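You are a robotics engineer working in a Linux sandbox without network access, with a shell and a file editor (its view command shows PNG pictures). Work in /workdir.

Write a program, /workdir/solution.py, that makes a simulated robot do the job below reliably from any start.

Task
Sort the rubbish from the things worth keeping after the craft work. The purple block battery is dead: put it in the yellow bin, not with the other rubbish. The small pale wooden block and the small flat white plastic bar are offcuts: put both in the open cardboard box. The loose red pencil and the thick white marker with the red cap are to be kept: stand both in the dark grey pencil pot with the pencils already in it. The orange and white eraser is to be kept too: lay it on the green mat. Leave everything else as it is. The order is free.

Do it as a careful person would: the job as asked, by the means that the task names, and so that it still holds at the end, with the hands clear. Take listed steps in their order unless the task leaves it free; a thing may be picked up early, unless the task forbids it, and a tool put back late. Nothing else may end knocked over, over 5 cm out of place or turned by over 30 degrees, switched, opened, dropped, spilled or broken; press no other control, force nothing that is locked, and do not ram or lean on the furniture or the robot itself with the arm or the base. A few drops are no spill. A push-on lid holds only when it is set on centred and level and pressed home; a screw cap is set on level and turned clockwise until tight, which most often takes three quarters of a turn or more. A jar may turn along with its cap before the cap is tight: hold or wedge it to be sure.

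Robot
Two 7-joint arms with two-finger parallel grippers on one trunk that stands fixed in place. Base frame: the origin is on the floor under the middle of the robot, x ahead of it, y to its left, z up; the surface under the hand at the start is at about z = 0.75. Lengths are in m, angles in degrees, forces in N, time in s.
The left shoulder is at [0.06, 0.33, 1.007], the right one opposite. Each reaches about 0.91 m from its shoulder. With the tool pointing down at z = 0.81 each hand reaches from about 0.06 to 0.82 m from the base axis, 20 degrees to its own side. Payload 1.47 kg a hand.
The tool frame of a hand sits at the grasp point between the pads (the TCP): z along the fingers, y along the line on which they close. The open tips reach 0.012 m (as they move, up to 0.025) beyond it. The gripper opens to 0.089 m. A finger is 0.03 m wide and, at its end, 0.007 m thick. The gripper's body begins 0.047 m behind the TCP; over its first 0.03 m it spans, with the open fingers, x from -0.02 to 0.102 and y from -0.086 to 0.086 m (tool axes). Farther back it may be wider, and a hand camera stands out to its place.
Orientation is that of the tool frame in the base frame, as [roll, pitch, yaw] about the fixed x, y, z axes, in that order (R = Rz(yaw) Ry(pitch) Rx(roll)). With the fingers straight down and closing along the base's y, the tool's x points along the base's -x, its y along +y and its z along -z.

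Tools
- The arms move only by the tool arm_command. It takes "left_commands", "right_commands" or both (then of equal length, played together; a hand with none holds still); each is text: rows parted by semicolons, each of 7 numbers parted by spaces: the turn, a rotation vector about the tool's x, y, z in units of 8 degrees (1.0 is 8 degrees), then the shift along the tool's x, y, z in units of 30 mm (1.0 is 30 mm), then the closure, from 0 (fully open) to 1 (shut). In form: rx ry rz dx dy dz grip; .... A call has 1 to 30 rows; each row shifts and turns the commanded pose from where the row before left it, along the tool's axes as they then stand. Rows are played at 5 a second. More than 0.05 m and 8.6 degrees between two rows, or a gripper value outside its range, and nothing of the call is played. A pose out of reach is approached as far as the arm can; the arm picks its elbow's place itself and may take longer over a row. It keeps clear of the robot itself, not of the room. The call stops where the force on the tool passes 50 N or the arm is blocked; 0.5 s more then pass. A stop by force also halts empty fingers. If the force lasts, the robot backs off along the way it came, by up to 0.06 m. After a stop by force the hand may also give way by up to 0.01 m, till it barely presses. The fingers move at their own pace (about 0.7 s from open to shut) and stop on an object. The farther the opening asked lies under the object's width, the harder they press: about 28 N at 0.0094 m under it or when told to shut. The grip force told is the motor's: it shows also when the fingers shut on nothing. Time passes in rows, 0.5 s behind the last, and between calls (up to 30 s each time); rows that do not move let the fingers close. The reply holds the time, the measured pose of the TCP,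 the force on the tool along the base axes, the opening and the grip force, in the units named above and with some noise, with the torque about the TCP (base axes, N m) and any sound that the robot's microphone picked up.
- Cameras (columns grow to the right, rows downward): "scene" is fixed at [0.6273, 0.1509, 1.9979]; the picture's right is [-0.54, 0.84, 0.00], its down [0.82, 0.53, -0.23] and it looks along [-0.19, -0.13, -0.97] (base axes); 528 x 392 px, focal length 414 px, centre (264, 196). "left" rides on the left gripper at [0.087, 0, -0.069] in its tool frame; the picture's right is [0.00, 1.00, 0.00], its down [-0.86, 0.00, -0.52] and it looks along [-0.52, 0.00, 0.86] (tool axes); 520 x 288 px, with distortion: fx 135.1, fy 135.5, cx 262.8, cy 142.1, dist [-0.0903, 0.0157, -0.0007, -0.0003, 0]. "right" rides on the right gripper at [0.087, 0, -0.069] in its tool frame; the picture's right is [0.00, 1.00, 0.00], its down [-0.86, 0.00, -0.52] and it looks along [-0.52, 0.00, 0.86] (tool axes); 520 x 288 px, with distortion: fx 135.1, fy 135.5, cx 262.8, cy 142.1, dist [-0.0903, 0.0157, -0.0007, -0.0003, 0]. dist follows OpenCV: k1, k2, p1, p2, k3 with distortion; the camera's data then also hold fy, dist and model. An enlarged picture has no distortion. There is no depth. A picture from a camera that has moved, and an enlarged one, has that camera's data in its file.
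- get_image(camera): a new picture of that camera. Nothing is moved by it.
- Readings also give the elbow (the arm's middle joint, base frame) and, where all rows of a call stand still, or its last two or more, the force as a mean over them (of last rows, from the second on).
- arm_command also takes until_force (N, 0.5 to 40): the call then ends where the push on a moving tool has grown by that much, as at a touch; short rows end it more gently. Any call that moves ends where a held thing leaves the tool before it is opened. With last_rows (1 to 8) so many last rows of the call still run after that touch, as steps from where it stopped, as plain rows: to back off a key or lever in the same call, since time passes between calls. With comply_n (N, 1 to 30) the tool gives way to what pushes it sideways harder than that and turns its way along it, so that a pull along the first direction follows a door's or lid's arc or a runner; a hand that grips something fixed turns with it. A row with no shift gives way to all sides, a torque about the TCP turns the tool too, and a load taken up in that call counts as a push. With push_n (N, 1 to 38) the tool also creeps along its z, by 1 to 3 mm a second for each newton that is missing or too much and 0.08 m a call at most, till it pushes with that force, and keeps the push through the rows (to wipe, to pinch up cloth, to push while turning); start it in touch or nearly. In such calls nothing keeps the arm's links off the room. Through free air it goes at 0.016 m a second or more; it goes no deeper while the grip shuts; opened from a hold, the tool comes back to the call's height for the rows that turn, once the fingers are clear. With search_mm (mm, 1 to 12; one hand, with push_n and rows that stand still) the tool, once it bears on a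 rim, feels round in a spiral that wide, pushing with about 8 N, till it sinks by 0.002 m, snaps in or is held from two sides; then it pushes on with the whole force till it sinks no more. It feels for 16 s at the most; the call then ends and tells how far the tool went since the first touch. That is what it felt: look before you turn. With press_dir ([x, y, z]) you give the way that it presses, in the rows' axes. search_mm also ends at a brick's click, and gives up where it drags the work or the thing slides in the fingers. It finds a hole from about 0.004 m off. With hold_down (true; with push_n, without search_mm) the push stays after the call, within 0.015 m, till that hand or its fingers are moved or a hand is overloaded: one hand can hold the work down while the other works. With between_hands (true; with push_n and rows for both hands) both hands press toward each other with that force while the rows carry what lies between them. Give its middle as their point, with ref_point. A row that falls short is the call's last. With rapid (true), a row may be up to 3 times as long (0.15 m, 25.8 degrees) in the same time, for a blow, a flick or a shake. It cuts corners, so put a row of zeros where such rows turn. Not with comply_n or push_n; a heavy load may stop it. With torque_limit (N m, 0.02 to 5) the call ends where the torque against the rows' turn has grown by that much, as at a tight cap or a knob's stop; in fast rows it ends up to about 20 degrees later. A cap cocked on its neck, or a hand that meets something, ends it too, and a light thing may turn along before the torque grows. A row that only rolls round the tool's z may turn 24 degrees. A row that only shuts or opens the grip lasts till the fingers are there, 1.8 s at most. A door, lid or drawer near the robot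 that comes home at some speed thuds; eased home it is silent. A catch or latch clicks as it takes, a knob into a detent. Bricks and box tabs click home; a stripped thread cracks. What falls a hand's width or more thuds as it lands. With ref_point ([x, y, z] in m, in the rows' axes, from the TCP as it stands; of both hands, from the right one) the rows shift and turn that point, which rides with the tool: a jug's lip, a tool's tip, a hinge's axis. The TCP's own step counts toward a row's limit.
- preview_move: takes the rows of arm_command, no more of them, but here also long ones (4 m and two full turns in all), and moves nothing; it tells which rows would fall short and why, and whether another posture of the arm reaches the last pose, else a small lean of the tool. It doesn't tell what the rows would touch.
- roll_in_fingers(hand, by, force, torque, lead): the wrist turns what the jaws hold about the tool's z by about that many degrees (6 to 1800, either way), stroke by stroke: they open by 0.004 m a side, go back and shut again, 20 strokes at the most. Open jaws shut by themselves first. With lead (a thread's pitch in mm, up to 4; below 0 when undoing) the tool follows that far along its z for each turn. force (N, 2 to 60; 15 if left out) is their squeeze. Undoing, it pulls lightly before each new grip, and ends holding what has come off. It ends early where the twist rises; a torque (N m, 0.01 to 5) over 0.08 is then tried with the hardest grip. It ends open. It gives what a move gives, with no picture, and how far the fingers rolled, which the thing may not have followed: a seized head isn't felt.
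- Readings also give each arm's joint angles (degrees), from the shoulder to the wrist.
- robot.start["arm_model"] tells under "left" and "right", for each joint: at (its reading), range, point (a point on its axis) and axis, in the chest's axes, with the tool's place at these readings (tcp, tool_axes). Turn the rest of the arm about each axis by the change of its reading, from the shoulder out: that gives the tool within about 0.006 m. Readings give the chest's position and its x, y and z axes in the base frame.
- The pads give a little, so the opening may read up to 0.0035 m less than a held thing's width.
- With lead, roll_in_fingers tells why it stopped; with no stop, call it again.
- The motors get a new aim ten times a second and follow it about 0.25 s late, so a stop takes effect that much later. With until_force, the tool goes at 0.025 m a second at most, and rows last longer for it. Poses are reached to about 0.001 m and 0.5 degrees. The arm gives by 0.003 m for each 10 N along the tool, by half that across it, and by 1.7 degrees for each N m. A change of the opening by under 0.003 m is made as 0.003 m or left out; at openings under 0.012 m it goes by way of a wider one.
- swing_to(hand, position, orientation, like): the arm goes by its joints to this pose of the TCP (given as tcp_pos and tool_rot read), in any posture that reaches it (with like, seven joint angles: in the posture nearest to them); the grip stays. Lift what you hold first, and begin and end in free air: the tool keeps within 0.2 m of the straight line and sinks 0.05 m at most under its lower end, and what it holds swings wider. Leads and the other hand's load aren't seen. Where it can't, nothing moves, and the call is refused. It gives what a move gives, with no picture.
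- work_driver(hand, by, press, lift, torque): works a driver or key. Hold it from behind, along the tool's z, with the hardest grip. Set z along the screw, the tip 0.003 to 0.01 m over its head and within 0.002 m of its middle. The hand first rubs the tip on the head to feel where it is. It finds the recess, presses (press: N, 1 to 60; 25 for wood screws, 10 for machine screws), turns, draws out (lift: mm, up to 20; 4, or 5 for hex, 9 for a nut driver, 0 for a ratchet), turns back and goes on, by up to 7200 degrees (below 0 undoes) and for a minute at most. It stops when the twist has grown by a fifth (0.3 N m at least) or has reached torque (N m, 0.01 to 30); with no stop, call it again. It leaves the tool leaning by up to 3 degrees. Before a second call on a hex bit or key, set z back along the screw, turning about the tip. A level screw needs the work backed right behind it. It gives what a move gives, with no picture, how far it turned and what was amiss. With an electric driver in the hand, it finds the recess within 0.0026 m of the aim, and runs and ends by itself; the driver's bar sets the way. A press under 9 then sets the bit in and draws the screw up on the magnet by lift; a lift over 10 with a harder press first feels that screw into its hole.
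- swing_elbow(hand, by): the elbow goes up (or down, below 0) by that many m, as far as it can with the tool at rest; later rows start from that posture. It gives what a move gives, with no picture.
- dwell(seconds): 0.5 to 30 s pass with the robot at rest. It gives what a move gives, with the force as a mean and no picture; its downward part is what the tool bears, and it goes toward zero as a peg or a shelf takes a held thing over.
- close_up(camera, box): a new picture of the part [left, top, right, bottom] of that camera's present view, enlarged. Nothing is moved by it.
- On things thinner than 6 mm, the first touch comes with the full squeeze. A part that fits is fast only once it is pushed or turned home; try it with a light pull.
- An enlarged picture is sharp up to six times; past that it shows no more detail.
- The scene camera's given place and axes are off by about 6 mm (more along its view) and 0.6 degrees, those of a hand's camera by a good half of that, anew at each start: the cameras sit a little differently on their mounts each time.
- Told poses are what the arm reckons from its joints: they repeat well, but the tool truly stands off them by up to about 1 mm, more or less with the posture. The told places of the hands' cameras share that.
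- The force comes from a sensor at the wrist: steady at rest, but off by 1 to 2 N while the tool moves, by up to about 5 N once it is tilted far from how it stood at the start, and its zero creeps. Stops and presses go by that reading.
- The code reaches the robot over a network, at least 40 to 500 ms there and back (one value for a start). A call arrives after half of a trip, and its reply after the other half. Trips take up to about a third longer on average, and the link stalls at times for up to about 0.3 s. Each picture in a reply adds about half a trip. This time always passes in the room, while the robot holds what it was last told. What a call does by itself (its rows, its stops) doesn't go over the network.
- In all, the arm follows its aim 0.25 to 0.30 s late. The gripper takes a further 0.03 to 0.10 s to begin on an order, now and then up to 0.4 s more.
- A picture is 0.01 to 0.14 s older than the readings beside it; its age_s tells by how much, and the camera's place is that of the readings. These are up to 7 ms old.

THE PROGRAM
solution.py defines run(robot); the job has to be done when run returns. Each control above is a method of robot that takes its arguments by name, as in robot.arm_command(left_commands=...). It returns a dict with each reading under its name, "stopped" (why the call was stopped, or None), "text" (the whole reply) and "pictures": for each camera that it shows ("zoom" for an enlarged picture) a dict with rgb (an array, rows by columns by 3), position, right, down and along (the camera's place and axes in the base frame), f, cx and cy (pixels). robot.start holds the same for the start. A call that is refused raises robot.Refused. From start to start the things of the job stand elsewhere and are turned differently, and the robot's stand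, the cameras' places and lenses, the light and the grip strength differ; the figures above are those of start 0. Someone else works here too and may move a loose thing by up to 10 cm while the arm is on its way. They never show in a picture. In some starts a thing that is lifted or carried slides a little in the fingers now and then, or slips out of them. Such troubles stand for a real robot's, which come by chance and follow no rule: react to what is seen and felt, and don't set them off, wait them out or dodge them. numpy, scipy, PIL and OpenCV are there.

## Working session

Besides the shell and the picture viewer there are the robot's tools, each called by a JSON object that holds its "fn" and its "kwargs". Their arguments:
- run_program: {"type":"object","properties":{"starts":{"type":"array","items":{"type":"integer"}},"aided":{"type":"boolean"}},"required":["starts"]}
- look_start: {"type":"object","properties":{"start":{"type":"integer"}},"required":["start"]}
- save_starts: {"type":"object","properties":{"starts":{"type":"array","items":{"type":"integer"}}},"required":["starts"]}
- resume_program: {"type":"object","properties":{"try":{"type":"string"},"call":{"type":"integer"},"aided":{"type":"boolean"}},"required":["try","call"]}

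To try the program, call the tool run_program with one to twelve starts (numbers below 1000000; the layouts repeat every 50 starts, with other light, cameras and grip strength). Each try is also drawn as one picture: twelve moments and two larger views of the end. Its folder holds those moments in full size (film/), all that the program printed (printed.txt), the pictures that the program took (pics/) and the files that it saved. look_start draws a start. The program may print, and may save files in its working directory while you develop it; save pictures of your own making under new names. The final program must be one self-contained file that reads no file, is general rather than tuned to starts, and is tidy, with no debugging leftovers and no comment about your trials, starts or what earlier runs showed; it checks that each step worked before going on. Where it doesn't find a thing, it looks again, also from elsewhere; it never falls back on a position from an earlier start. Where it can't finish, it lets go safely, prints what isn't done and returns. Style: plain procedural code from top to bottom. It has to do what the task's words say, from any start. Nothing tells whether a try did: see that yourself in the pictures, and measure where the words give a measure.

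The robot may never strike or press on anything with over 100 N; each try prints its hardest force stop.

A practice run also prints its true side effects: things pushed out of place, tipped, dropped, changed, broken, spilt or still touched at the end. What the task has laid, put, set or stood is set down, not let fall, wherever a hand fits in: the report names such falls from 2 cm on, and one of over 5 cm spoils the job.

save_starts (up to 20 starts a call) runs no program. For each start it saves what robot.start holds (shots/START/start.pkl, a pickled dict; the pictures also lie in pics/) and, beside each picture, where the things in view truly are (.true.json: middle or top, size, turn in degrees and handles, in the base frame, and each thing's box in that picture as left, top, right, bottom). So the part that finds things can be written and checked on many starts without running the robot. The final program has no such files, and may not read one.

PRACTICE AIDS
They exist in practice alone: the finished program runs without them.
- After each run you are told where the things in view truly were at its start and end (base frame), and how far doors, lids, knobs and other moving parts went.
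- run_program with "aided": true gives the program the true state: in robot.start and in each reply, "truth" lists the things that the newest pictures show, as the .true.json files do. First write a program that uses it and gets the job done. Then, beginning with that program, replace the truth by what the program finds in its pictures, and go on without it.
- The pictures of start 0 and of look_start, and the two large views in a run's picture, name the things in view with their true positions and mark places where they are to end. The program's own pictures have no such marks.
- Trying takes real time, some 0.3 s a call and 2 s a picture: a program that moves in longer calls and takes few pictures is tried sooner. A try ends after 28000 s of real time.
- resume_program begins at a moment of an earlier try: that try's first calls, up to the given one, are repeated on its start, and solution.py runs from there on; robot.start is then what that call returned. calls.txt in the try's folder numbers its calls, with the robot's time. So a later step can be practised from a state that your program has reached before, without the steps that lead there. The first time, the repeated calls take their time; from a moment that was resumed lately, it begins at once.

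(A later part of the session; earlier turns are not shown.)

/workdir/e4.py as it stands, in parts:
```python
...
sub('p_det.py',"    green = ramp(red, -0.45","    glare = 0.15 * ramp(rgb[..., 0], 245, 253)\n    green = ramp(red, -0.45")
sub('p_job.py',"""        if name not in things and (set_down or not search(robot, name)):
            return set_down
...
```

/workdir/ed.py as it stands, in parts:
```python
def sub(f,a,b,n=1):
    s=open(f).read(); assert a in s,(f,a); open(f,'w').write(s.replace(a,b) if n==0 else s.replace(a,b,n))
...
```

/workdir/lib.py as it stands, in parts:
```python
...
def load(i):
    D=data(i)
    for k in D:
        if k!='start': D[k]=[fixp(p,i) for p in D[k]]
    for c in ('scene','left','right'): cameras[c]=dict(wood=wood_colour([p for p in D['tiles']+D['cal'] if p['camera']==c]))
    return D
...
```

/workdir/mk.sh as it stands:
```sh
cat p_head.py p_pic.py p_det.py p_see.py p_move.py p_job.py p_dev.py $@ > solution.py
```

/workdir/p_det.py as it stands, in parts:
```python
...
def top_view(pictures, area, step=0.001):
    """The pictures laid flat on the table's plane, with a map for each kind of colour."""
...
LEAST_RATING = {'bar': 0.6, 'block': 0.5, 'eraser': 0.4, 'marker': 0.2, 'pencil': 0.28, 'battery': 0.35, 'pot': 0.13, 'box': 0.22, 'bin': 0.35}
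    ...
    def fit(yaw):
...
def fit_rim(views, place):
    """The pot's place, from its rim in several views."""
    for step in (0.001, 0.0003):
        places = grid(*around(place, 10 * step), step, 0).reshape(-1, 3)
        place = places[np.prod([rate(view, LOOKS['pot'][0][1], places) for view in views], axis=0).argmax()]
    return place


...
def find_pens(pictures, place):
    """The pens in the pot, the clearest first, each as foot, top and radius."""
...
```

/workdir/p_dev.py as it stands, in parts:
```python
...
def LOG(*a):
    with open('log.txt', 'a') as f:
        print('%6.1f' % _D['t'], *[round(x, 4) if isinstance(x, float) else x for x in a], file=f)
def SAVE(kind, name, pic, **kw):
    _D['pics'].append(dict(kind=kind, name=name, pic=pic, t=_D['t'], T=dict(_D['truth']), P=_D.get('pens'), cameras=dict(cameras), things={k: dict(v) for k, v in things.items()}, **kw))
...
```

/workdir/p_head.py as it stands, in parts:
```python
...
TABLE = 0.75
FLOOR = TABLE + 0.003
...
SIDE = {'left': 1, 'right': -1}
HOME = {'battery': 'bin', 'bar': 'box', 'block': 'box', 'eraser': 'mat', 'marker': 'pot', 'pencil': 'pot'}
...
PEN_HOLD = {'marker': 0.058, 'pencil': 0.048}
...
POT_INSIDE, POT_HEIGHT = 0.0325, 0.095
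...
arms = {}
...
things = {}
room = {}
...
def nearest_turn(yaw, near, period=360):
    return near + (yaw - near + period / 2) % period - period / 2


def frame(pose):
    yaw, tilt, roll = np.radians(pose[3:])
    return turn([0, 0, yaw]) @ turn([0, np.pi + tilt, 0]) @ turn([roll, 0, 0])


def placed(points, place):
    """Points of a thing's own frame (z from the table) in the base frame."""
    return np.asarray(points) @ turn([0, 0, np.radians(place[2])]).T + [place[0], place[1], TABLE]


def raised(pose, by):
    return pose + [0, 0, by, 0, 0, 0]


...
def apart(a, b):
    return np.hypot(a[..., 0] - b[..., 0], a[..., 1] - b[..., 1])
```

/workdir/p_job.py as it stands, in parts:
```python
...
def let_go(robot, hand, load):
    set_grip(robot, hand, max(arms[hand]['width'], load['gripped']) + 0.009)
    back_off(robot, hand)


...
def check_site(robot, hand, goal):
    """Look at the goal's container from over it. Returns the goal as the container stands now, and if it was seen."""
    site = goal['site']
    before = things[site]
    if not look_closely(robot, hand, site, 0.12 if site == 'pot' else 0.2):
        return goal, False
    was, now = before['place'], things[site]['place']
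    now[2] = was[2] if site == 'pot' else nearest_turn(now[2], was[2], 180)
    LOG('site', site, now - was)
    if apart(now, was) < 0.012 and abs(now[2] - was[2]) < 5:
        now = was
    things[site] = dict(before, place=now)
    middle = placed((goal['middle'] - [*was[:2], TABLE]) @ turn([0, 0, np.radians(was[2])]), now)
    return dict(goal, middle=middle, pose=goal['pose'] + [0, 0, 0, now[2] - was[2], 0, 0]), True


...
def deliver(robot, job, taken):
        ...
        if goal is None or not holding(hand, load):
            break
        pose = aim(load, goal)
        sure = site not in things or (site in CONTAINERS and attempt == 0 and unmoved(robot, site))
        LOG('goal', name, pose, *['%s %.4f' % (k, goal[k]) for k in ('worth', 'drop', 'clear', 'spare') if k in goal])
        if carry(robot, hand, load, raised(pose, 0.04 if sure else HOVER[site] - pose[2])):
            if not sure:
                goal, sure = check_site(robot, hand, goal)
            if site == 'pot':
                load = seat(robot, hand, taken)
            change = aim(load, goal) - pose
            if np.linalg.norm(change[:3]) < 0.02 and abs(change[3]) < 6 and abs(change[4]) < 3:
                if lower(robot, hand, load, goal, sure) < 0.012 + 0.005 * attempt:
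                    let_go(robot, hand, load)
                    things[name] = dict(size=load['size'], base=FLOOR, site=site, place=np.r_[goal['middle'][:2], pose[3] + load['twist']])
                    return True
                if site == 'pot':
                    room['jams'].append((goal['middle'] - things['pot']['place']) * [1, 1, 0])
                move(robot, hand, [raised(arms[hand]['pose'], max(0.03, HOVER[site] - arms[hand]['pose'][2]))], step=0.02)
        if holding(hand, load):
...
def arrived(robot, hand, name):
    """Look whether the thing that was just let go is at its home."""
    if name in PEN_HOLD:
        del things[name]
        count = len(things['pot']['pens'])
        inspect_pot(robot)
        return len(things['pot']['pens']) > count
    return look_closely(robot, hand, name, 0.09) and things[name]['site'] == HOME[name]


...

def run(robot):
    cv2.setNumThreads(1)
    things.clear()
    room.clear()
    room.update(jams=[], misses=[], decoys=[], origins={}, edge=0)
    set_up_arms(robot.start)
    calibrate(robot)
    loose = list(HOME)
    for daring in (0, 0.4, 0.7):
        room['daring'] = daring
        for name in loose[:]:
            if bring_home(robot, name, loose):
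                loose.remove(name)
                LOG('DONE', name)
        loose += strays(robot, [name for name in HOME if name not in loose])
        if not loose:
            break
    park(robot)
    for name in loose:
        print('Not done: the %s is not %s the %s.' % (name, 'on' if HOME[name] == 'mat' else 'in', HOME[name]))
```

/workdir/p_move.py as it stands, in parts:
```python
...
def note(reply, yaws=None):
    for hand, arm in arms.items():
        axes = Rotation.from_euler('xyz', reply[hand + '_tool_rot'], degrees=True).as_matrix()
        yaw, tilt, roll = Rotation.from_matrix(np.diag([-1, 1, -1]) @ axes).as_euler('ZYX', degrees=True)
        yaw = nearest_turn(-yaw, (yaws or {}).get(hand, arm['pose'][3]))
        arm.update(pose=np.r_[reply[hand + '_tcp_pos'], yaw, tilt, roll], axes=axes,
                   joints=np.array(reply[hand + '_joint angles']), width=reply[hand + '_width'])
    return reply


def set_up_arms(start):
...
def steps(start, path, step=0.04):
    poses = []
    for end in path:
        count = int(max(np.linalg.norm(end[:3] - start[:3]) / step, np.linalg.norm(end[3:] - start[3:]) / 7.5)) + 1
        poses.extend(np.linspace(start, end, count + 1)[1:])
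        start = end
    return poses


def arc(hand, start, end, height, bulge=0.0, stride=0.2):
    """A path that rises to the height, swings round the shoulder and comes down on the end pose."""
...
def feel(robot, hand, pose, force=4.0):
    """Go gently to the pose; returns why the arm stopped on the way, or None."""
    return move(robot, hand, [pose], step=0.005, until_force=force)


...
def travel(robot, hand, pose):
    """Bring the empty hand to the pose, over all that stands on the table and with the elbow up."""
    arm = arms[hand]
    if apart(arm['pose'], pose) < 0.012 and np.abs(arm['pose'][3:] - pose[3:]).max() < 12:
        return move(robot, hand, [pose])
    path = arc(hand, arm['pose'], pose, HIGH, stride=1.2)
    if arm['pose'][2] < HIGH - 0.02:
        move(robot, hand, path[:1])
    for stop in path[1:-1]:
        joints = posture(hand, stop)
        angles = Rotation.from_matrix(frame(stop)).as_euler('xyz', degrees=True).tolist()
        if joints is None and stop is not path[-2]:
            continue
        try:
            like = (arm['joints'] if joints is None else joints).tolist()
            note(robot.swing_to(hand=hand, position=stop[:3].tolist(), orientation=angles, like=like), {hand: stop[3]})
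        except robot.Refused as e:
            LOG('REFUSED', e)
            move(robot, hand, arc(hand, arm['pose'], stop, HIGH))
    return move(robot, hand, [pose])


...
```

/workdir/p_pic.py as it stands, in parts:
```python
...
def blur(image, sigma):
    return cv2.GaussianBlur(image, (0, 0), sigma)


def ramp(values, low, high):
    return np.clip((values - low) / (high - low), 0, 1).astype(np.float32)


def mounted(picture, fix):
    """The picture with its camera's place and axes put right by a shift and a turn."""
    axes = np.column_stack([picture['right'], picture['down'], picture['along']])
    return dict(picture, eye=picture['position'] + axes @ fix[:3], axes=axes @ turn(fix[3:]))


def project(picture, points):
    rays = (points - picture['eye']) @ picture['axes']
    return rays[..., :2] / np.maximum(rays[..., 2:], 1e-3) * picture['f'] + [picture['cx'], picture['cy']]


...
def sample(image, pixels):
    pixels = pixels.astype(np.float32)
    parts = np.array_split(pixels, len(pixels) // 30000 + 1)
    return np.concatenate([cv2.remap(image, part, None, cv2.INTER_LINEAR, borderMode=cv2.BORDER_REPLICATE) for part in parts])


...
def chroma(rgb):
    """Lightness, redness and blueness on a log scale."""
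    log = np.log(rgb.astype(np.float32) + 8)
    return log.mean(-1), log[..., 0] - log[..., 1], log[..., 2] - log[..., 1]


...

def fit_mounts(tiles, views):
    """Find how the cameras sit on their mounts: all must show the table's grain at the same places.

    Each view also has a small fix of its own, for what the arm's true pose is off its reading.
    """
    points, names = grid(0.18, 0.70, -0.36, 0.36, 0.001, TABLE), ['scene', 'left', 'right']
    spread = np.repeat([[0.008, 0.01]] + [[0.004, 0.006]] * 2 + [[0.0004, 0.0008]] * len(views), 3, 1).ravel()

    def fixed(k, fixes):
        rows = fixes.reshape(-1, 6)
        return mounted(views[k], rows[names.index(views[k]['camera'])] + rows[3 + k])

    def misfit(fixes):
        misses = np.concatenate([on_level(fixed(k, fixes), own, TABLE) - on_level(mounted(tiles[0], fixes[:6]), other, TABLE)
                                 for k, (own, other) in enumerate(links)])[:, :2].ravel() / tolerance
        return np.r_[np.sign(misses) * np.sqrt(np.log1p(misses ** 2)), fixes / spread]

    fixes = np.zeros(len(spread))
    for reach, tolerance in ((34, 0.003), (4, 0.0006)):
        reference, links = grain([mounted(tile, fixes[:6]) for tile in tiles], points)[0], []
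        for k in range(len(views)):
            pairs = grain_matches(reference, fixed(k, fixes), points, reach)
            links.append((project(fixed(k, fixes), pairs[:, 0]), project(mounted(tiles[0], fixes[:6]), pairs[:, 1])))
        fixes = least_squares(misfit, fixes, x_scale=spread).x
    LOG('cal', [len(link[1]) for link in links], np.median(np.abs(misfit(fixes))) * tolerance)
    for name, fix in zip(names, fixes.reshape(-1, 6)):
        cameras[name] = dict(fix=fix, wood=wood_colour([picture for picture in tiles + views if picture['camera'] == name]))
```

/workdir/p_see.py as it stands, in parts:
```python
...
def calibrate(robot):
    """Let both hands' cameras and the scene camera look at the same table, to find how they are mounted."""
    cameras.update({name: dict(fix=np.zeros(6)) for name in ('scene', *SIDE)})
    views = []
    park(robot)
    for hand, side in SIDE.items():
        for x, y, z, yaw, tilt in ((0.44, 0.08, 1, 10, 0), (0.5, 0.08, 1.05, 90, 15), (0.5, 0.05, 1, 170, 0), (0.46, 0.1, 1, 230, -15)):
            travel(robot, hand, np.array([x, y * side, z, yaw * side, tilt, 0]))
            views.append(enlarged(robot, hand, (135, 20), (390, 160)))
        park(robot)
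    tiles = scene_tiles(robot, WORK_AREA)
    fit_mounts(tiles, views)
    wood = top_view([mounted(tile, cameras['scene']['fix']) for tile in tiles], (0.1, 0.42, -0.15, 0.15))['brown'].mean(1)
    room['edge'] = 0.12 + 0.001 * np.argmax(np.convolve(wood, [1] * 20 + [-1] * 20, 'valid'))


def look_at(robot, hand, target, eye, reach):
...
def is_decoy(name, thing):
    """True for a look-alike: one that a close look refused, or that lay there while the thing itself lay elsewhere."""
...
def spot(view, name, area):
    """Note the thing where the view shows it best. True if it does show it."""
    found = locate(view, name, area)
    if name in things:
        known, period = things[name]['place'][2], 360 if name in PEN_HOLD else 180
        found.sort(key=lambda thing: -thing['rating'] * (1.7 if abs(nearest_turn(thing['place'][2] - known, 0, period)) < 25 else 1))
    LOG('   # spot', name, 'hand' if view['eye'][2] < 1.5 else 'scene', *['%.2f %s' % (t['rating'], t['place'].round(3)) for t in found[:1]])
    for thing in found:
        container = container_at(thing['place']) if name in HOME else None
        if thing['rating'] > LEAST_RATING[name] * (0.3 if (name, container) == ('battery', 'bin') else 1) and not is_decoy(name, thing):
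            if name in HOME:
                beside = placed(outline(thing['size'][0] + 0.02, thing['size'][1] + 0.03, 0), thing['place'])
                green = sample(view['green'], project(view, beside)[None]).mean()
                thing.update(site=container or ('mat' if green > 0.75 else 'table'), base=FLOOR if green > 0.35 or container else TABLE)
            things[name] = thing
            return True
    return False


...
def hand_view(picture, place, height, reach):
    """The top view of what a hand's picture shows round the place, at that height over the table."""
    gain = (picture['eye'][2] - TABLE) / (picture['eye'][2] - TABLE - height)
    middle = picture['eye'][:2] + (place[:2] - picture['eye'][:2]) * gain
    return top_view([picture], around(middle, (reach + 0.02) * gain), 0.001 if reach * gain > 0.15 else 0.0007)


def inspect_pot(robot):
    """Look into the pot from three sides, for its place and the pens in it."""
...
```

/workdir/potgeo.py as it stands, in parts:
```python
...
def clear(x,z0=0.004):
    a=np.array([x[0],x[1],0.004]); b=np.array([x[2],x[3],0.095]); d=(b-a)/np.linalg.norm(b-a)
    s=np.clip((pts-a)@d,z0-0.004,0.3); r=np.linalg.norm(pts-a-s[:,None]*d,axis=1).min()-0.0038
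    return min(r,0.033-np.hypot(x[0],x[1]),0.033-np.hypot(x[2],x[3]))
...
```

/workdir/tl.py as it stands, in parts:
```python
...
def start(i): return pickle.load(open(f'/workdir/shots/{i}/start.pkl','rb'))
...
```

View /workdir/runs/023_start37/film.png

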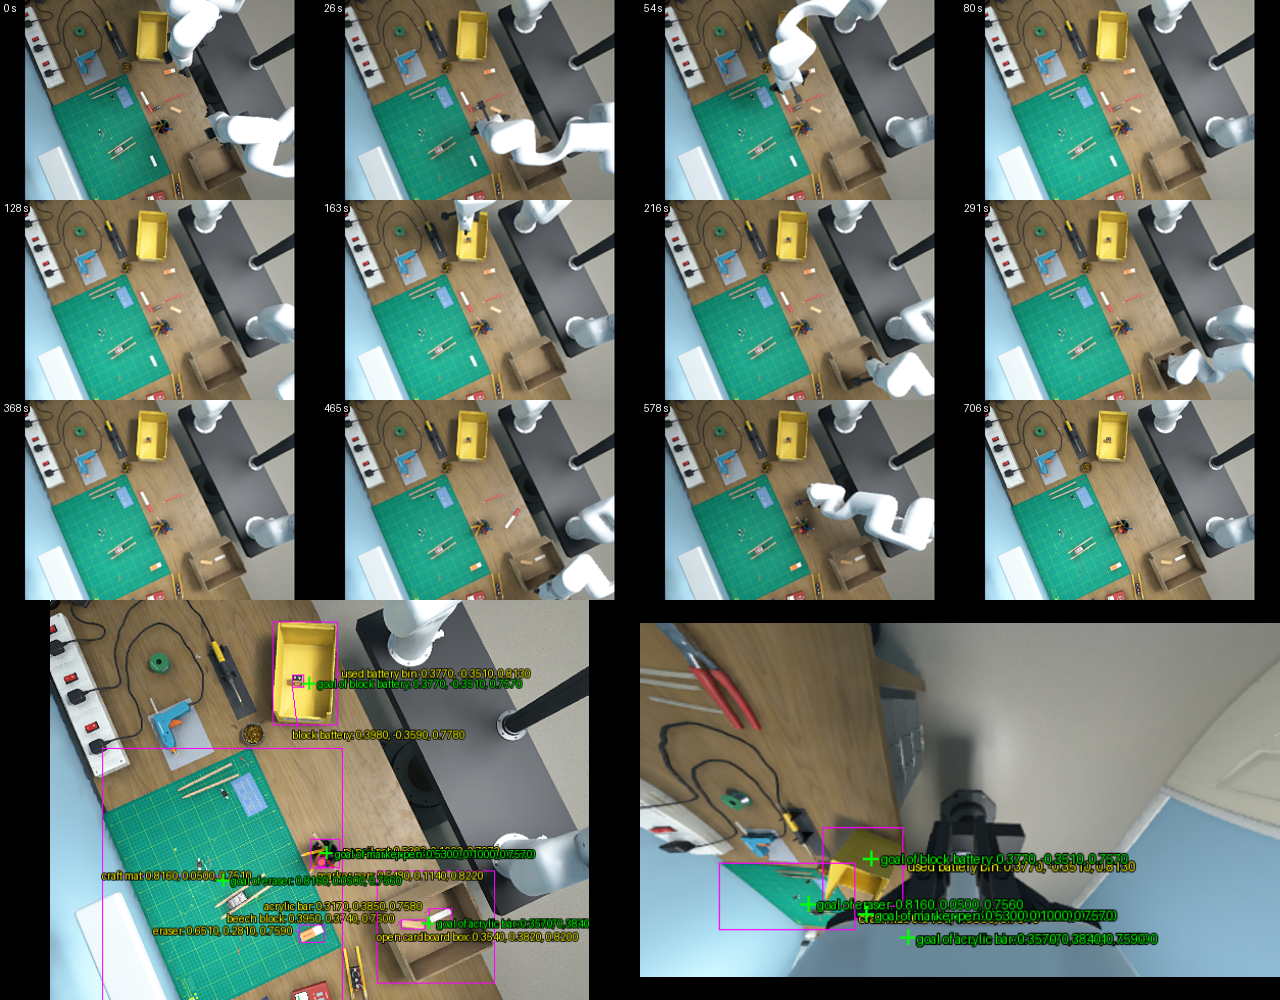

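```bash
cd /workdir && cat ed.py && python - <<'E'
from ed import sub
sub('p_move.py', "np.linalg.norm(end[3:] - start[3:]) / 7.5)) + 1", "np.linalg.norm(end[3:] - start[3:]) / 7)) + 1")
sub('p_move.py', """        except robot.Refused as e:
            LOG('REFUSED', e)
""", """        except robot.Refused:
            LOG('REFUSED', traceback.format_exc()[-200:])
""")
sub('p_job.py', """    if site == 'pot':
        del things['pot']['pens']
    return False
""", """    if site == 'pot':
        things['pot'].pop('pens', None)
    return False
""")
sub('p_job.py', """        count = len(things['pot']['pens'])
        inspect_pot(robot)
        return len(things['pot']['pens']) > count
""", """        before = things['pot'].get('pens', [])
        inspect_pot(robot)
        return len(things['pot'].get('pens', [])) > len(before)
""")
s = open('p_job.py').read()
i = s.index('def run(robot):')
s = s[:i] + '''def empty_hands(robot):
    """Lower what a hand still holds till it rests, and let go of it."""
    for hand, arm in arms.items():
        if arm['grip'] == 1:
            feel(robot, hand, raised(arm['pose'], TABLE - arm['pose'][2]))
            let_go(robot, hand, dict(gripped=arm['width']))


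def safely(robot, step, *arguments):
    """What the step returns; None, with the hands empty, if it breaks off."""
    try:
        return step(robot, *arguments)
    except Exception as error:
        LOG('Error', traceback.format_exc())
        print('Broke off %s: %s' % (step.__name__, error))
        empty_hands(robot)
        return None


def run(robot):
    cv2.setNumThreads(1)
    things.clear()
    room.clear()
    room.update(jams=[], misses=[], decoys=[], origins={}, edge=0)
    set_up_arms(robot.start)
    loose = list(HOME)
    if safely(robot, calibrate) or safely(robot, calibrate):
        for room['daring'] in (0, 0.4, 0.7):
            for name in loose[:]:
                if safely(robot, bring_home, name, loose):
                    loose.remove(name)
                    LOG('DONE', name)
            loose += safely(robot, strays, [name for name in HOME if name not in loose]) or []
            if not loose:
                break
    safely(robot, park)
    for name in loose:
        print('Not done: the %s is not %s the %s.' % (name, 'on' if HOME[name] == 'mat' else 'in', HOME[name]))
'''
open('p_job.py', 'w').write(s)
E
grep -h " cal " runs/02[0-3]_start*/log.txt | awk '{print $0}' | cut -c1-100; awk 'length>135 && !/LOG|SAVE/ {print FILENAME":"FNR": "length}' p_head.py p_pic.py p_det.py p_see.py p_move.py p_job.py; python -m pyflakes --version; python -m pycodestyle --version
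```

```text
def sub(f,a,b,n=1):
    s=open(f).read(); assert a in s,(f,a); open(f,'w').write(s.replace(a,b) if n==0 else s.replace(a,b,n))
def between(f,a,b,new):
    s=open(f).read(); i=s.index(a); j=s.index(b,i+1) if b else len(s); open(f,'w').write(s[:i]+new+s[j:])
  78.0 cal [181, 152, 185, 132, 206, 167, 189, 134] 0.0001
  59.7 cal [139, 134, 111, 93, 125, 150, 138, 166] 0.0001
  59.5 cal [149, 148, 100, 109, 98, 166, 128, 94] 0.0001
  74.7 cal [222, 141, 127, 188, 172, 143, 132, 176] 0.0001
  64.7 cal [156, 139, 121, 136, 181, 138, 117, 151] 0.0001
  61.7 cal [259, 160, 234, 223, 268, 157, 223, 179] 0.0001
  72.2 cal [127, 157, 178, 123, 224, 166, 195, 146] 0.0001
  60.5 cal [221, 133, 156, 204, 174, 143, 166, 125] 0.0002
  74.0 cal [167, 138, 209, 143, 174, 135, 214, 121] 0.0001
  72.4 cal [173, 164, 170, 186, 131, 166, 164, 96] 0.0001
  57.7 cal [162, 168, 242, 178, 196, 163, 220, 140] 0.0001
  60.1 cal [137, 132, 223, 125, 150, 148, 199, 113] 0.0001
  62.5 cal [239, 171, 153, 154, 218, 167, 179, 170] 0.0001
  68.3 cal [180, 187, 171, 161, 178, 173, 159, 167] 0.0001
  70.8 cal [146, 140, 121, 127, 112, 148, 103, 107] 0.0001
  63.3 cal [191, 175, 207, 206, 236, 162, 187, 140] 0.0001
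  71.8 cal [223, 192, 160, 178, 199, 162, 144, 134] 0.0001
  65.0 cal [219, 180, 200, 201, 239, 169, 168, 133] 0.0001
  57.9 cal [179, 169, 185, 208, 187, 156, 173, 100] 0.0001
  73.6 cal [186, 169, 233, 161, 223, 160, 196, 132] 0.0001
p_det.py:37: 142
p_det.py:38: 150
p_det.py:71: 141
p_det.py:83: 158
p_det.py:85: 140
p_det.py:100: 141
p_det.py:108: 143
p_det.py:173: 139
p_det.py:242: 148
p_det.py:248: 137
p_det.py:289: 145
p_see.py:9: 136
p_see.py:68: 136
p_see.py:72: 136
p_see.py:177: 138
p_move.py:143: 143
p_move.py:185: 139
p_job.py:52: 137
p_job.py:204: 137
p_job.py:403: 146
p_job.py:419: 139
python3.13: No module named pyflakes
python3.13: No module named pycodestyle
```

```bash
cd /workdir && python - <<'E'
from ed import sub
sub('p_job.py', """    if safely(robot, calibrate) or safely(robot, calibrate):
        for room['daring'] in (0, 0.4, 0.7):
            for name in loose[:]:
                if safely(robot, bring_home, name, loose):
                    loose.remove(name)
                    LOG('DONE', name)
            loose += safely(robot, strays, [name for name in HOME if name not in loose]) or []
            if not loose:
                break
""", """    if not safely(robot, calibrate):
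        safely(robot, calibrate)
    for daring in (0, 0.4, 0.7):
        room['daring'] = daring
        for name in loose[:]:
            if safely(robot, bring_home, name, loose):
                loose.remove(name)
                LOG('DONE', name)
        loose += safely(robot, strays, [name for name in HOME if name not in loose]) or []
        if not loose:
            break
""")
sub('p_pic.py', """    Each view also has a small fix of its own, for what the arm's true pose is off its reading.
""", """    Each view also has a small fix of its own, for what the arm's true pose is off its reading.
    True if the views of both hands then agree with the scene camera.
""")
sub('p_pic.py', """picture['camera'] == name]))
""", """picture['camera'] == name]))
    return all(sum(len(own) for view, (own, _) in zip(views, links) if view['camera'] == hand) > 100 for hand in SIDE)
""")
sub('p_see.py', '''to find how they are mounted."""''', '''to find how they are mounted. True if that worked."""''')
sub('p_see.py', "    fit_mounts(tiles, views)\n", "    agreed = fit_mounts(tiles, views)\n")
sub('p_see.py', "[1] * 20 + [-1] * 20, 'valid'))\n", "[1] * 20 + [-1] * 20, 'valid'))\n    return agreed\n")
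sub('p_see.py', '"""Let both hands\' cameras and the scene camera look at the same table, to find how they are mounted. True if that worked."""', '"""Let all three cameras look at the same table, to find how they are mounted. True if that worked."""')
E
awk 'length>128 && !/LOG|SAVE/ {print FILENAME":"FNR": "$0}' p_head.py p_pic.py p_det.py p_see.py p_move.py p_job.py | wc -l;  awk 'length>132 && !/LOG|SAVE/ {print FILENAME":"FNR": "$0}' p_head.py p_pic.py p_det.py p_see.py p_move.py p_job.py | cut -c1-60
```

```text
38
p_pic.py:133:                 fine = [(v[0] - v[2]) / (2 * (
p_det.py:37:                 red=filtered(ramp(red + 0.55 * 
p_det.py:38:                 orange=filtered(ramp(red + glar
p_det.py:71:     """Terms for a top face that has the colour
p_det.py:76:     return [(colour, points, 1) for points in h
p_det.py:81:     'bar': [((0.06, width, height), face('white
p_det.py:83:                + [('lacquer', patch(-0.03, 0.03
p_det.py:85:                 + face('orange', -0.0295, 0.008
p_det.py:100:     + [((0.049, width, height), face('cool', -
p_det.py:108: LEAST_RATING = {'bar': 0.6, 'block': 0.5, 'era
p_det.py:166:         fit = sum(sample(soft, points - depth 
p_det.py:173:                      options=dict(initial_simp
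p_det.py:217:     points = (rims[:, None] + axes[:, None] * 
p_det.py:242:         rating = rating + 0.3 * np.clip(sample
p_det.py:248:     pictures = [dict(picture, tones=np.dstack(
p_det.py:289:                  for size, terms in LOOKS[name
p_see.py:9:         for x, y, z, yaw, tilt in ((0.44, 0.08, 
p_see.py:65:         found.sort(key=lambda thing: -thing['ra
p_see.py:69:         if thing['rating'] > LEAST_RATING[name]
p_see.py:73:                 thing.update(site=container or 
p_see.py:80:     """Note the table's edge, the unknown thing
p_see.py:167:     pictures = sum((look_at(robot, nearest_han
p_see.py:178:     return load['centre'] + hold * frame([0, 0
p_move.py:143:     lines = [np.column_stack([place + np.lins
p_move.py:185:                 or min(bases) < 0.17 or np.li
p_job.py:45:         ways = [((quarter, tilt, roll, shift - 
p_job.py:52:         cost += 0.012 * sum(apart(pose, miss) <
p_job.py:204:     taker = min(takers(name) or [hand], key=la
p_job.py:315:     path = np.array([start] + steps(start, arc
p_job.py:403:     site, origin = goal['site'], dict(pose=arm
p_job.py:419:                     things[name] = dict(size=l
```

```bash
cd /workdir && cat p_head.py p_pic.py p_det.py p_see.py p_move.py p_job.py > /tmp/before.py && awk 'length>125 && !/LOG|SAVE/ {print FILENAME":"FNR": "$0}' p_head.py p_pic.py p_det.py p_see.py p_move.py p_job.py
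```

```text
p_pic.py:40:     return np.concatenate([cv2.remap(image, part, None, cv2.INTER_LINEAR, borderMode=cv2.BORDER_REPLICATE) for part in parts])
p_pic.py:60:         spin = arms[camera]['axes'] @ Rotation.from_euler('xyz', robot.start[camera + '_tool_rot'], degrees=True).as_matrix().T
p_pic.py:133:                 fine = [(v[0] - v[2]) / (2 * (v[0] + v[2] - 2 * v[1]) - 1e-9) for v in (match[a - 1:a + 2, b], match[a, b - 1:b + 2])]
p_det.py:32:                 slate=np.maximum(slate, 0.7 * ramp(stud, 0, -0.1) * (1 - np.maximum(green, purple))), stray_slate=slate * ~beyond,
p_det.py:37:                 red=filtered(ramp(red + 0.55 * blue, 0.08, 0.24) * ramp(blue, -0.02, 0.08) * ramp(light, -1.0, -0.7), cv2.MORPH_CLOSE, 0.005),
p_det.py:38:                 orange=filtered(ramp(red + glare, -0.15, -0.08) * ramp(blue, 0.23, 0.15) * ramp(light + red + glare - np.minimum(blue, 0), 0.12, 0.28)
p_det.py:71:     """Terms for a top face that has the colour in both its halves, while beside each of its sides, at the top or the foot, there is none."""
p_det.py:76:     return [(colour, points, 1) for points in halves] + [(colour, np.array([points, points * [1, 1, 0]]), -0.8) for points in round_it]
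p_det.py:81:     'bar': [((0.06, width, height), face('white', -0.03, 0.03, width, height)) for width, height in ((0.016, 0.005), (0.005, 0.016))],
p_det.py:83:                + [('lacquer', patch(-0.03, 0.03, y, y + 0.008, 0.004), -0.7) for y in (-0.02, 0.012)]) for width, height in ((0.018, 0.009), (0.009, 0.018))],
p_det.py:85:                 + face('orange', -0.0295, 0.0085, width + 0.001, height, ends=(0,))) for width, height in ((0.022, 0.012), (0.012, 0.022))],
p_det.py:94:                                       + [patch(x - 0.001, x + 0.001, -0.005, 0.005, 0.046, 5) for x in (-0.0115, 0, 0.0115)]), 1)]
p_det.py:100:     + [((0.049, width, height), face('cool', -0.023, 0.023, width, height) + [('purple', patch(-0.015, 0.015, -0.008, 0.008, height), 0.85)])
p_det.py:108: LEAST_RATING = {'bar': 0.6, 'block': 0.5, 'eraser': 0.4, 'marker': 0.2, 'pencil': 0.28, 'battery': 0.35, 'pot': 0.13, 'box': 0.22, 'bin': 0.35}
p_det.py:159:     soft = blur(np.maximum(view['yellow'], cv2.erode(filled, np.ones((round(0.012 / view['step']),) * 2))), 0.0015 / view['step'])
p_det.py:166:         fit = sum(sample(soft, points - depth * outward) - sample(soft, points + depth * outward) for depth in (0.002, 0.006, 0.015))
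p_det.py:173:                      options=dict(initial_simplex=start + np.diag([0, 0.01, 0.01, 6])[:, 1:], xatol=0.01, fatol=1e-4)) for start in starts]
p_det.py:217:     points = (rims[:, None] + axes[:, None] * np.linspace(-0.008 if radius < 0.005 else 0.005, 0.035, 10)[:, None]).astype(np.float32)
p_det.py:242:         rating = rating + 0.3 * np.clip(sample(light, project(picture, points - 0.007 * axis)) - sample(light, project(picture, points)), -0.5, 0.4)
p_det.py:248:     pictures = [dict(picture, tones=np.dstack([*chroma(blur(picture['rgb'], 0.7)), picture['rgb'][..., 0]]) * np.float32([0.7, 1, 1, 0]))
p_det.py:286:         found = [dict(rating=rating, place=place) for rating, place in (fit_bin(view) if name == 'bin' else fit_box(view, area))]
p_det.py:289:                  for size, terms in LOOKS[name][:None if name in room['origins'] else 1] for rating, place in best_fits(view, size, terms, area)]
p_see.py:9:         for x, y, z, yaw, tilt in ((0.44, 0.08, 1, 10, 0), (0.5, 0.08, 1.05, 90, 15), (0.5, 0.05, 1, 170, 0), (0.46, 0.1, 1, 230, -15)):
p_see.py:27:         options.append(dict(pose=pose, worth=-2e-5 * abs(nearest_turn(yaw - arms[hand]['pose'][3], 0)) - 1e-4 * abs(tilt - 15)))
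p_see.py:65:         found.sort(key=lambda thing: -thing['rating'] * (1.7 if abs(nearest_turn(thing['place'][2] - known, 0, period)) < 25 else 1))
p_see.py:69:         if thing['rating'] > LEAST_RATING[name] * (0.3 if (name, container) == ('battery', 'bin') else 1) and not is_decoy(name, thing):
p_see.py:73:                 thing.update(site=container or ('mat' if green > 0.75 else 'table'), base=FLOOR if green > 0.35 or container else TABLE)
p_see.py:80:     """Note the table's edge, the unknown things on it (taken to be as high as wide), and the room on the mat and on the bare top."""
p_see.py:118:         if spot(top_view(room['pictures'], shown), name, area) and before and apart(before['place'], things[name]['place']) < 0.012:
p_see.py:167:     pictures = sum((look_at(robot, nearest_hand(place), target, target + eye, 0.09) for eye in ring(0.065, 0.21, 3) * [-1, 1, 1]), [])
p_see.py:170:         things['pot']['place'] = place = fit_rim([hand_view(picture, place, POT_HEIGHT, 0.07) for picture in pictures], place)
p_see.py:178:     return load['centre'] + hold * frame([0, 0, 0, 0, load['tilt'], 0])[0] + np.multiply.outer(along + slide - hold, axis) + out * face_up
p_see.py:184:     bounds = np.vstack([pen_points(load, 0, swing, np.array([-0.09, 0.09]), 0) + [0, swing / 1000, 0] for swing in (-30, 30)])
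p_see.py:232:     places = [things[other]['place'] for other in sorted(CONTAINERS, key=lambda other: other != HOME.get(name)) if other in things]
p_move.py:143:     lines = [np.column_stack([place + np.linspace(foot, top, 40), np.full(40, radius)]) for foot, top, radius in things['pot'].get('pens', [])]
p_move.py:185:                 or min(bases) < 0.17 or np.linalg.norm(wrist - links[1]) > 0.638 or links[3, 2] < 1.05 or body[:, 2].min() < TABLE + 0.09):
p_job.py:9:     for option in sorted(options, key=lambda option: (1e-5 * abs(option['pose'][3] - yaw) if origin else 0) - option['worth']):
p_job.py:45:         ways = [((quarter, tilt, roll, shift - 0.008 * np.sign(tilt)), 4e-4 * abs(tilt) + 7e-4 * abs(roll) + 0.3 * abs(shift - liked))
p_job.py:52:         cost += 0.012 * sum(apart(pose, miss) < 0.015 and np.abs(nearest_turn(pose - miss, 0)[3:]).max() < 12 for miss in room['misses'])
p_job.py:183:     return [hand for hand in SIDE if HOME[name] == 'mat' or apart(things[HOME[name]]['place'], arms[hand]['shoulder']) < 0.75]
p_job.py:204:     taker = min(takers(name) or [hand], key=lambda other: apart(things.get(HOME[name], things['pot'])['place'], arms[other]['shoulder']))
p_job.py:315:     path = np.array([start] + steps(start, arc(hand, start * [1, 1, 0, 1, 1, 1] + [0, 0, end[2], 0, 0, 0], end, 0, bulge)[1:], 0.025))
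p_job.py:342:             for name, radius in (('pot', 0.13), ('bin', 0.16), ('box', 0.17)) if name != HOME[load['name']] and name in things)
p_job.py:383:     """Lower the load till it touches, by feel all the way unless the way is sure. Returns how far short of the goal that was."""
p_job.py:403:     site, origin = goal['site'], dict(pose=arms[hand]['pose'], middle=np.r_[things[name]['place'][:2], FLOOR + load['size'][2] / 2], site='table')
p_job.py:419:                     things[name] = dict(size=load['size'], base=FLOOR, site=site, place=np.r_[goal['middle'][:2], pose[3] + load['twist']])
```

```bash
cd /workdir && python - <<'E'
import ast
def brk(f, n, *marks):
    """break line n of f before each mark, aligned with the innermost open bracket"""
    L = FILES.setdefault(f, open(f).read().split('\n'))
    line = L[n-1]; out = []
    # context: the text of the statement before this line
    for mark in marks:
        i = line.rindex(mark) if isinstance(mark, str) else None
        head = line[:i].rstrip(); stack = []
        txt = '\n'.join(ORIG(f)[:n-1] + out + [head])
        col = 0; q = None; k = 0
        while k < len(txt):
            c = txt[k]
            if q:
                if txt.startswith(q, k): k += len(q) - 1; col += len(q) - 1; q = None
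            elif txt.startswith('"""', k): q = '"""'; k += 2; col += 2
            elif c == "'": q = c
            elif c == '#':
                k = txt.find('\n', k) - 1
            elif c in '([{': stack.append(col + 1)
            elif c in ')]}': stack.pop()
            col = 0 if c == '\n' else col + 1; k += 1
        out.append(head); line = ' ' * stack[-1] + line[i:]
    L[n-1] = '\n'.join(out + [line])
FILES = {}
def ORIG(f): return FILES[f]
brk('p_pic.py', 40, 'for part in')
brk('p_pic.py', 133, 'for v in')
brk('p_det.py', 32, 'stray_slate=')
brk('p_det.py', 37, 'cv2.MORPH_CLOSE')
brk('p_det.py', 38, '* ramp(light + red')
brk('p_det.py', 81, 'for width')
brk('p_det.py', 83, 'for width')
brk('p_det.py', 85, 'for width')
brk('p_det.py', 94, 'for x in')
brk('p_det.py', 100, "+ [('purple'")
brk('p_det.py', 108, "'pot'")
brk('p_det.py', 159, "0.0015 /")
brk('p_det.py', 166, "for depth")
brk('p_det.py', 173, "for start")
brk('p_det.py', 286, "for rating")
brk('p_det.py', 289, "for rating")
brk('p_see.py', 9, "(0.5, 0.05")
brk('p_see.py', 73, "base=")
brk('p_see.py', 167, "for eye")
brk('p_see.py', 184, "for swing")
brk('p_see.py', 232, "if other in")
brk('p_move.py', 143, "for foot")
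brk('p_move.py', 185, "or links[3, 2]")
brk('p_job.py', 45, "4e-4")
brk('p_job.py', 52, "for miss")
brk('p_job.py', 183, "if HOME")
brk('p_job.py', 204, "key=")
brk('p_job.py', 342, "if name !=")
brk('p_job.py', 419, "place=")
for f, L in FILES.items(): open(f, 'w').write('\n'.join(L))
new = ''.join(open(f).read() for f in 'p_head.py p_pic.py p_det.py p_see.py p_move.py p_job.py'.split())
print(ast.dump(ast.parse(new)) == ast.dump(ast.parse(open('/tmp/before.py').read())))
from ed import sub
sub('p_pic.py', """        spin = arms[camera]['axes'] @ Rotation.from_euler('xyz', robot.start[camera + '_tool_rot'], degrees=True).as_matrix().T
""", """        spin = arms[camera]['axes'] @ tool_axes(robot.start, camera).T
""")
sub('p_move.py', "axes = Rotation.from_euler('xyz', reply[hand + '_tool_rot'], degrees=True).as_matrix()", "axes = tool_axes(reply, hand)")
sub('p_head.py', "def placed(points, place):", """def tool_axes(reply, hand):
    return Rotation.from_euler('xyz', reply[hand + '_tool_rot'], degrees=True).as_matrix()


def placed(points, place):""")
sub('p_det.py', '"""Terms for a top face that has the colour in both its halves, while beside each of its sides, at the top or the foot, there is none."""',
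    '"""Terms for a top face with the colour in both its halves, and none of it beside each side at the top or the foot."""')
sub('p_det.py', """    return [(colour, points, 1) for points in halves] + [(colour, np.array([points, points * [1, 1, 0]]), -0.8) for points in round_it]
""", """    return ([(colour, points, 1) for points in halves]
            + [(colour, np.array([points, points * [1, 1, 0]]), -0.8) for points in round_it])
""")
sub('p_det.py', """    points = (rims[:, None] + axes[:, None] * np.linspace(-0.008 if radius < 0.005 else 0.005, 0.035, 10)[:, None]).astype(np.float32)
""", """    over_rim = np.linspace(-0.008 if radius < 0.005 else 0.005, 0.035, 10)
    points = (rims[:, None] + axes[:, None] * over_rim[:, None]).astype(np.float32)
""")
sub('p_det.py', """        rating = rating + 0.3 * np.clip(sample(light, project(picture, points - 0.007 * axis)) - sample(light, project(picture, points)), -0.5, 0.4)
""", """        cone, point = (sample(light, project(picture, points - back * axis)) for back in (0.007, 0))
        rating = rating + 0.3 * np.clip(cone - point, -0.5, 0.4)
""")
sub('p_det.py', """    pictures = [dict(picture, tones=np.dstack([*chroma(blur(picture['rgb'], 0.7)), picture['rgb'][..., 0]]) * np.float32([0.7, 1, 1, 0]))
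""", """    weights = np.float32([0.7, 1, 1, 0])
    pictures = [dict(picture, tones=np.dstack([*chroma(blur(picture['rgb'], 0.7)), picture['rgb'][..., 0]]) * weights)
""")
sub('p_see.py', """        options.append(dict(pose=pose, worth=-2e-5 * abs(nearest_turn(yaw - arms[hand]['pose'][3], 0)) - 1e-4 * abs(tilt - 15)))
""", """        swing = abs(nearest_turn(yaw - arms[hand]['pose'][3], 0))
        options.append(dict(pose=pose, worth=-2e-5 * swing - 1e-4 * abs(tilt - 15)))
""")
sub('p_see.py', """        known, period = things[name]['place'][2], 360 if name in PEN_HOLD else 180
        found.sort(key=lambda thing: -thing['rating'] * (1.7 if abs(nearest_turn(thing['place'][2] - known, 0, period)) < 25 else 1))
""", """        yaw, period = things[name]['place'][2], 360 if name in PEN_HOLD else 180
        found.sort(key=lambda fit: -fit['rating'] * (1.7 if abs(nearest_turn(fit['place'][2] - yaw, 0, period)) < 25 else 1))
""")
sub('p_see.py', """        if thing['rating'] > LEAST_RATING[name] * (0.3 if (name, container) == ('battery', 'bin') else 1) and not is_decoy(name, thing):
""", """        least = LEAST_RATING[name] * (0.3 if (name, container) == ('battery', 'bin') else 1)
        if thing['rating'] > least and not is_decoy(name, thing):
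""")
sub('p_see.py', '''"""Note the table's edge, the unknown things on it (taken to be as high as wide), and the room on the mat and on the bare top."""''',
   '''"""Note the unknown things on the table (taken to be as high as wide), and the room on the mat and the bare top."""''')
sub('p_see.py', """        if spot(top_view(room['pictures'], shown), name, area) and before and apart(before['place'], things[name]['place']) < 0.012:
""", """        seen = spot(top_view(room['pictures'], shown), name, area)
        if seen and before and apart(before['place'], things[name]['place']) < 0.012:
""")
sub('p_see.py', """        things['pot']['place'] = place = fit_rim([hand_view(picture, place, POT_HEIGHT, 0.07) for picture in pictures], place)
        things['pot']['pens'] = [(foot - place, top - place, radius) for foot, top, radius in find_pens(pictures, place)]
""", """        place = fit_rim([hand_view(picture, place, POT_HEIGHT, 0.07) for picture in pictures], place)
        pens = [(foot - place, top - place, radius) for foot, top, radius in find_pens(pictures, place)]
        things['pot'].update(place=place, pens=pens)
""")
sub('p_see.py', """    return load['centre'] + hold * frame([0, 0, 0, 0, load['tilt'], 0])[0] + np.multiply.outer(along + slide - hold, axis) + out * face_up
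""", """    pivot = load['centre'] + hold * frame([0, 0, 0, 0, load['tilt'], 0])[0]
    return pivot + np.multiply.outer(along + slide - hold, axis) + out * face_up
""")
sub('p_job.py', """    for option in sorted(options, key=lambda option: (1e-5 * abs(option['pose'][3] - yaw) if origin else 0) - option['worth']):
""", """    options.sort(key=lambda option: (1e-5 * abs(option['pose'][3] - yaw) if origin else 0) - option['worth'])
    for option in options:
""")
sub('p_job.py', """    path = np.array([start] + steps(start, arc(hand, start * [1, 1, 0, 1, 1, 1] + [0, 0, end[2], 0, 0, 0], end, 0, bulge)[1:], 0.025))
""", """    path = np.array([start] + steps(start, arc(hand, raised(start, end[2] - start[2]), end, 0, bulge)[1:], 0.025))
""")
sub('p_job.py', '''"""Lower the load till it touches, by feel all the way unless the way is sure. Returns how far short of the goal that was."""''',
  '''"""Lower the load till it touches, all by feel unless the way is sure. Returns how far short of the goal that was."""''')
sub('p_job.py', """    site, origin = goal['site'], dict(pose=arms[hand]['pose'], middle=np.r_[things[name]['place'][:2], FLOOR + load['size'][2] / 2], site='table')
""", """    site = goal['site']
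    origin = dict(pose=arms[hand]['pose'], middle=np.r_[things[name]['place'][:2], FLOOR + load['size'][2] / 2], site='table')
""")
E
cat > fin.py <<'E'
"""build the final file: the parts without the logging lines"""
import ast, re, sys, builtins
text = '\n\n\n'.join(open(f).read().strip('\n') for f in 'p_head.py p_pic.py p_det.py p_see.py p_move.py p_job.py'.split()) + '\n'
text = ''.join(l for l in text.splitlines(True) if not re.match(r'\s*(LOG|SAVE)\(', l))
assert 'LOG' not in text and 'SAVE' not in text and 'truth' not in text
tree = ast.parse(text)
loads = {n.id for n in ast.walk(tree) if isinstance(n, ast.Name) and isinstance(n.ctx, ast.Load)}
for n in tree.body:
    for name in ([n.name] if isinstance(n, ast.FunctionDef) else [t.id for t in ast.walk(n) if isinstance(t, ast.Name) and isinstance(t.ctx, ast.Store)]):
        if name not in loads and name != 'run': print('unused', name)
    if isinstance(n, ast.FunctionDef):
        st = {t.id for t in ast.walk(n) if isinstance(t, ast.Name) and isinstance(t.ctx, ast.Store)} | {a.arg for a in ast.walk(n) if isinstance(a, ast.arg)}
        ld = {t.id for t in ast.walk(n) if isinstance(t, ast.Name) and isinstance(t.ctx, ast.Load)}
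        if st - ld - {'_'}: print('unused in', n.name, st - ld - {'_'})
ns = {}; exec(text, ns)
for n in tree.body:
    if isinstance(n, ast.FunctionDef):
        st = {t.id for t in ast.walk(n) if isinstance(t, ast.Name) and isinstance(t.ctx, ast.Store)} | {a.arg for a in ast.walk(n) if isinstance(a, ast.arg)} | {f.name for f in ast.walk(n) if isinstance(f, (ast.FunctionDef, ast.ExceptHandler))}
        ld = {t.id for t in ast.walk(n) if isinstance(t, ast.Name) and isinstance(t.ctx, ast.Load)}
        if ld - st - set(ns) - set(dir(builtins)): print('undefined in', n.name, ld - st - set(ns) - set(dir(builtins)))
open(sys.argv[1], 'w').write(text)
print(len(text.splitlines()), 'lines, longest', max(map(len, text.splitlines())))
E
python fin.py /tmp/final.py; sed -n 68,125p p_det.py
```

```text
True
unused in top_view {'values'}
unused in grips {'width'}
1562 lines, longest 147
    """The corners of a container's foot and rim."""
    foot, rim, height = CONTAINERS[name]
    return np.vstack([outline(*foot, 0, 1), outline(*rim, height, 1)])


def face(colour, x0, x1, width, z, ends=(0, 1), rim=0.004, slack=0.001):
    """Terms for a top face with the colour in both its halves, and none of it beside each side at the top or the foot."""
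    inner, outer, middle = width / 2 - slack, width / 2 + slack, (x0 + x1) / 2
    halves = [patch(a, b, -inner, inner, z) for a, b in ((x0 + slack, middle), (middle, x1 - slack))]
    round_it = [patch(x0, x1, y, y + rim, z) for y in (outer, -outer - rim)]
    round_it += [patch(x, x + rim, -inner, inner, z) for x in np.array([x0 - slack - rim, x1 + slack])[list(ends)]]
    return ([(colour, points, 1) for points in halves]
            + [(colour, np.array([points, points * [1, 1, 0]]), -0.8) for points in round_it])


# For each thing, the ways it may lie: its size so, and terms (colour, points, weight; below 0 for "not this colour").
LOOKS = {
    'bar': [((0.06, width, height), face('white', -0.03, 0.03, width, height))
            for width, height in ((0.016, 0.005), (0.005, 0.016))],
    'block': [((0.06, width, height), face('pale', -0.03, 0.03, width, height)
               + [('lacquer', patch(-0.03, 0.03, y, y + 0.008, 0.004), -0.7) for y in (-0.02, 0.012)])
              for width, height in ((0.018, 0.009), (0.009, 0.018))],
    'eraser': [((0.062, width, height), face('white', 0.0085, 0.031, width, height)
                + face('orange', -0.0295, 0.0085, width + 0.001, height, ends=(0,)))
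               for width, height in ((0.022, 0.012), (0.012, 0.022))],
    'marker': [((0.135, 0.018, 0.018), face('red', 0.021, 0.068, 0.018, 0.01, ends=(1,), rim=0.006)
                + face('white', -0.06, 0.018, 0.017, 0.01))],
    'pencil': [((0.138, 0.008, 0.007), face('red', -0.069, 0.0525, 0.008, 0.004)
                + [('ground', patch(-0.07, 0.07, y, y + 0.004, 0), 0.8) for y in (-0.014, 0.01)]
                + [('peak', patch(0.056, 0.061, -0.001, 0.001, 0.004, 6), 0.5),
                   ('groove', patch(0.065, 0.068, -0.0004, 0.0004, 0.004, 4), 0.25)])],
    'battery': [((0.026, 0.018, 0.049),
                 [('slate', np.vstack([patch(-0.012, 0.012, y - 0.0015, y + 0.0015, 0.046, 12) for y in (0.0062, -0.0062)]
                                      + [patch(x - 0.001, x + 0.001, -0.005, 0.005, 0.046, 5)
                                         for x in (-0.0115, 0, 0.0115)]), 1)]
                 + [('metal', ring(0.0018, 0.048, 6) + [x, 0, 0], 1) for x in (0.0064, -0.0064)]
                 + [('slate', patch(x - 0.0008, x + 0.0008, -0.007, 0.007, 0.046, 8), 0.5) for x in (-0.0115, 0, 0.0115)]
                 + [('stray_slate', patch(x, x + 0.005, -0.008, 0.008, 0.046, 12), -0.6) for x in (-0.022, 0.017)]
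                 + [('lacquer', patch(-0.02, 0.02, y, y + 0.007, 0.046), -0.9) for y in (-0.019, 0.012)]
                 + [('ground', ring(0.032, 0.046, 16), 0.6), ('purplish', ring(0, 0.046, 1), 0.35)])]
    + [((0.049, width, height), face('cool', -0.023, 0.023, width, height)
        + [('purple', patch(-0.015, 0.015, -0.008, 0.008, height), 0.85)])
       for width, height in ((0.026, 0.018), (0.018, 0.026))],
    'pot': [((0.072, 0.072, 0.095), [('dark', np.vstack([ring(radius, 0.095, 16) for radius in (0.012, 0.022, 0.028)]), 1),
                                     ('ridge', ring(0.035, 0.095), 0.9), ('groove', ring(0.031, 0.095), 0.9),
                                     ('ground', ring(0.075, 0, 24), 0.9)])],
}
# Where a pen's red begins (+1) or ends (-1), along it from its middle.
RED_EDGES = {'marker': ((-0.06, -1), (0.0205, 1), (0.068, -1)), 'pencil': ((-0.069, 1),)}
LEAST_RATING = {'bar': 0.6, 'block': 0.5, 'eraser': 0.4, 'marker': 0.2, 'pencil': 0.28, 'battery': 0.35,
                'pot': 0.13, 'box': 0.22, 'bin': 0.35}


def rate(view, terms, places, floor=0.0):
    """How well the view fits the terms at each place, from 0 to 1. Places that sink to the floor are given up."""
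    total = np.ones(len(places), np.float32)
    spots = ((places[:, 0] - view['eye'][0]) * 1j + places[:, 1] - view['eye'][1]).astype(np.complex64)
    spins = np.exp(-1j * np.radians(places[:, 2])).astype(np.complex64)
```

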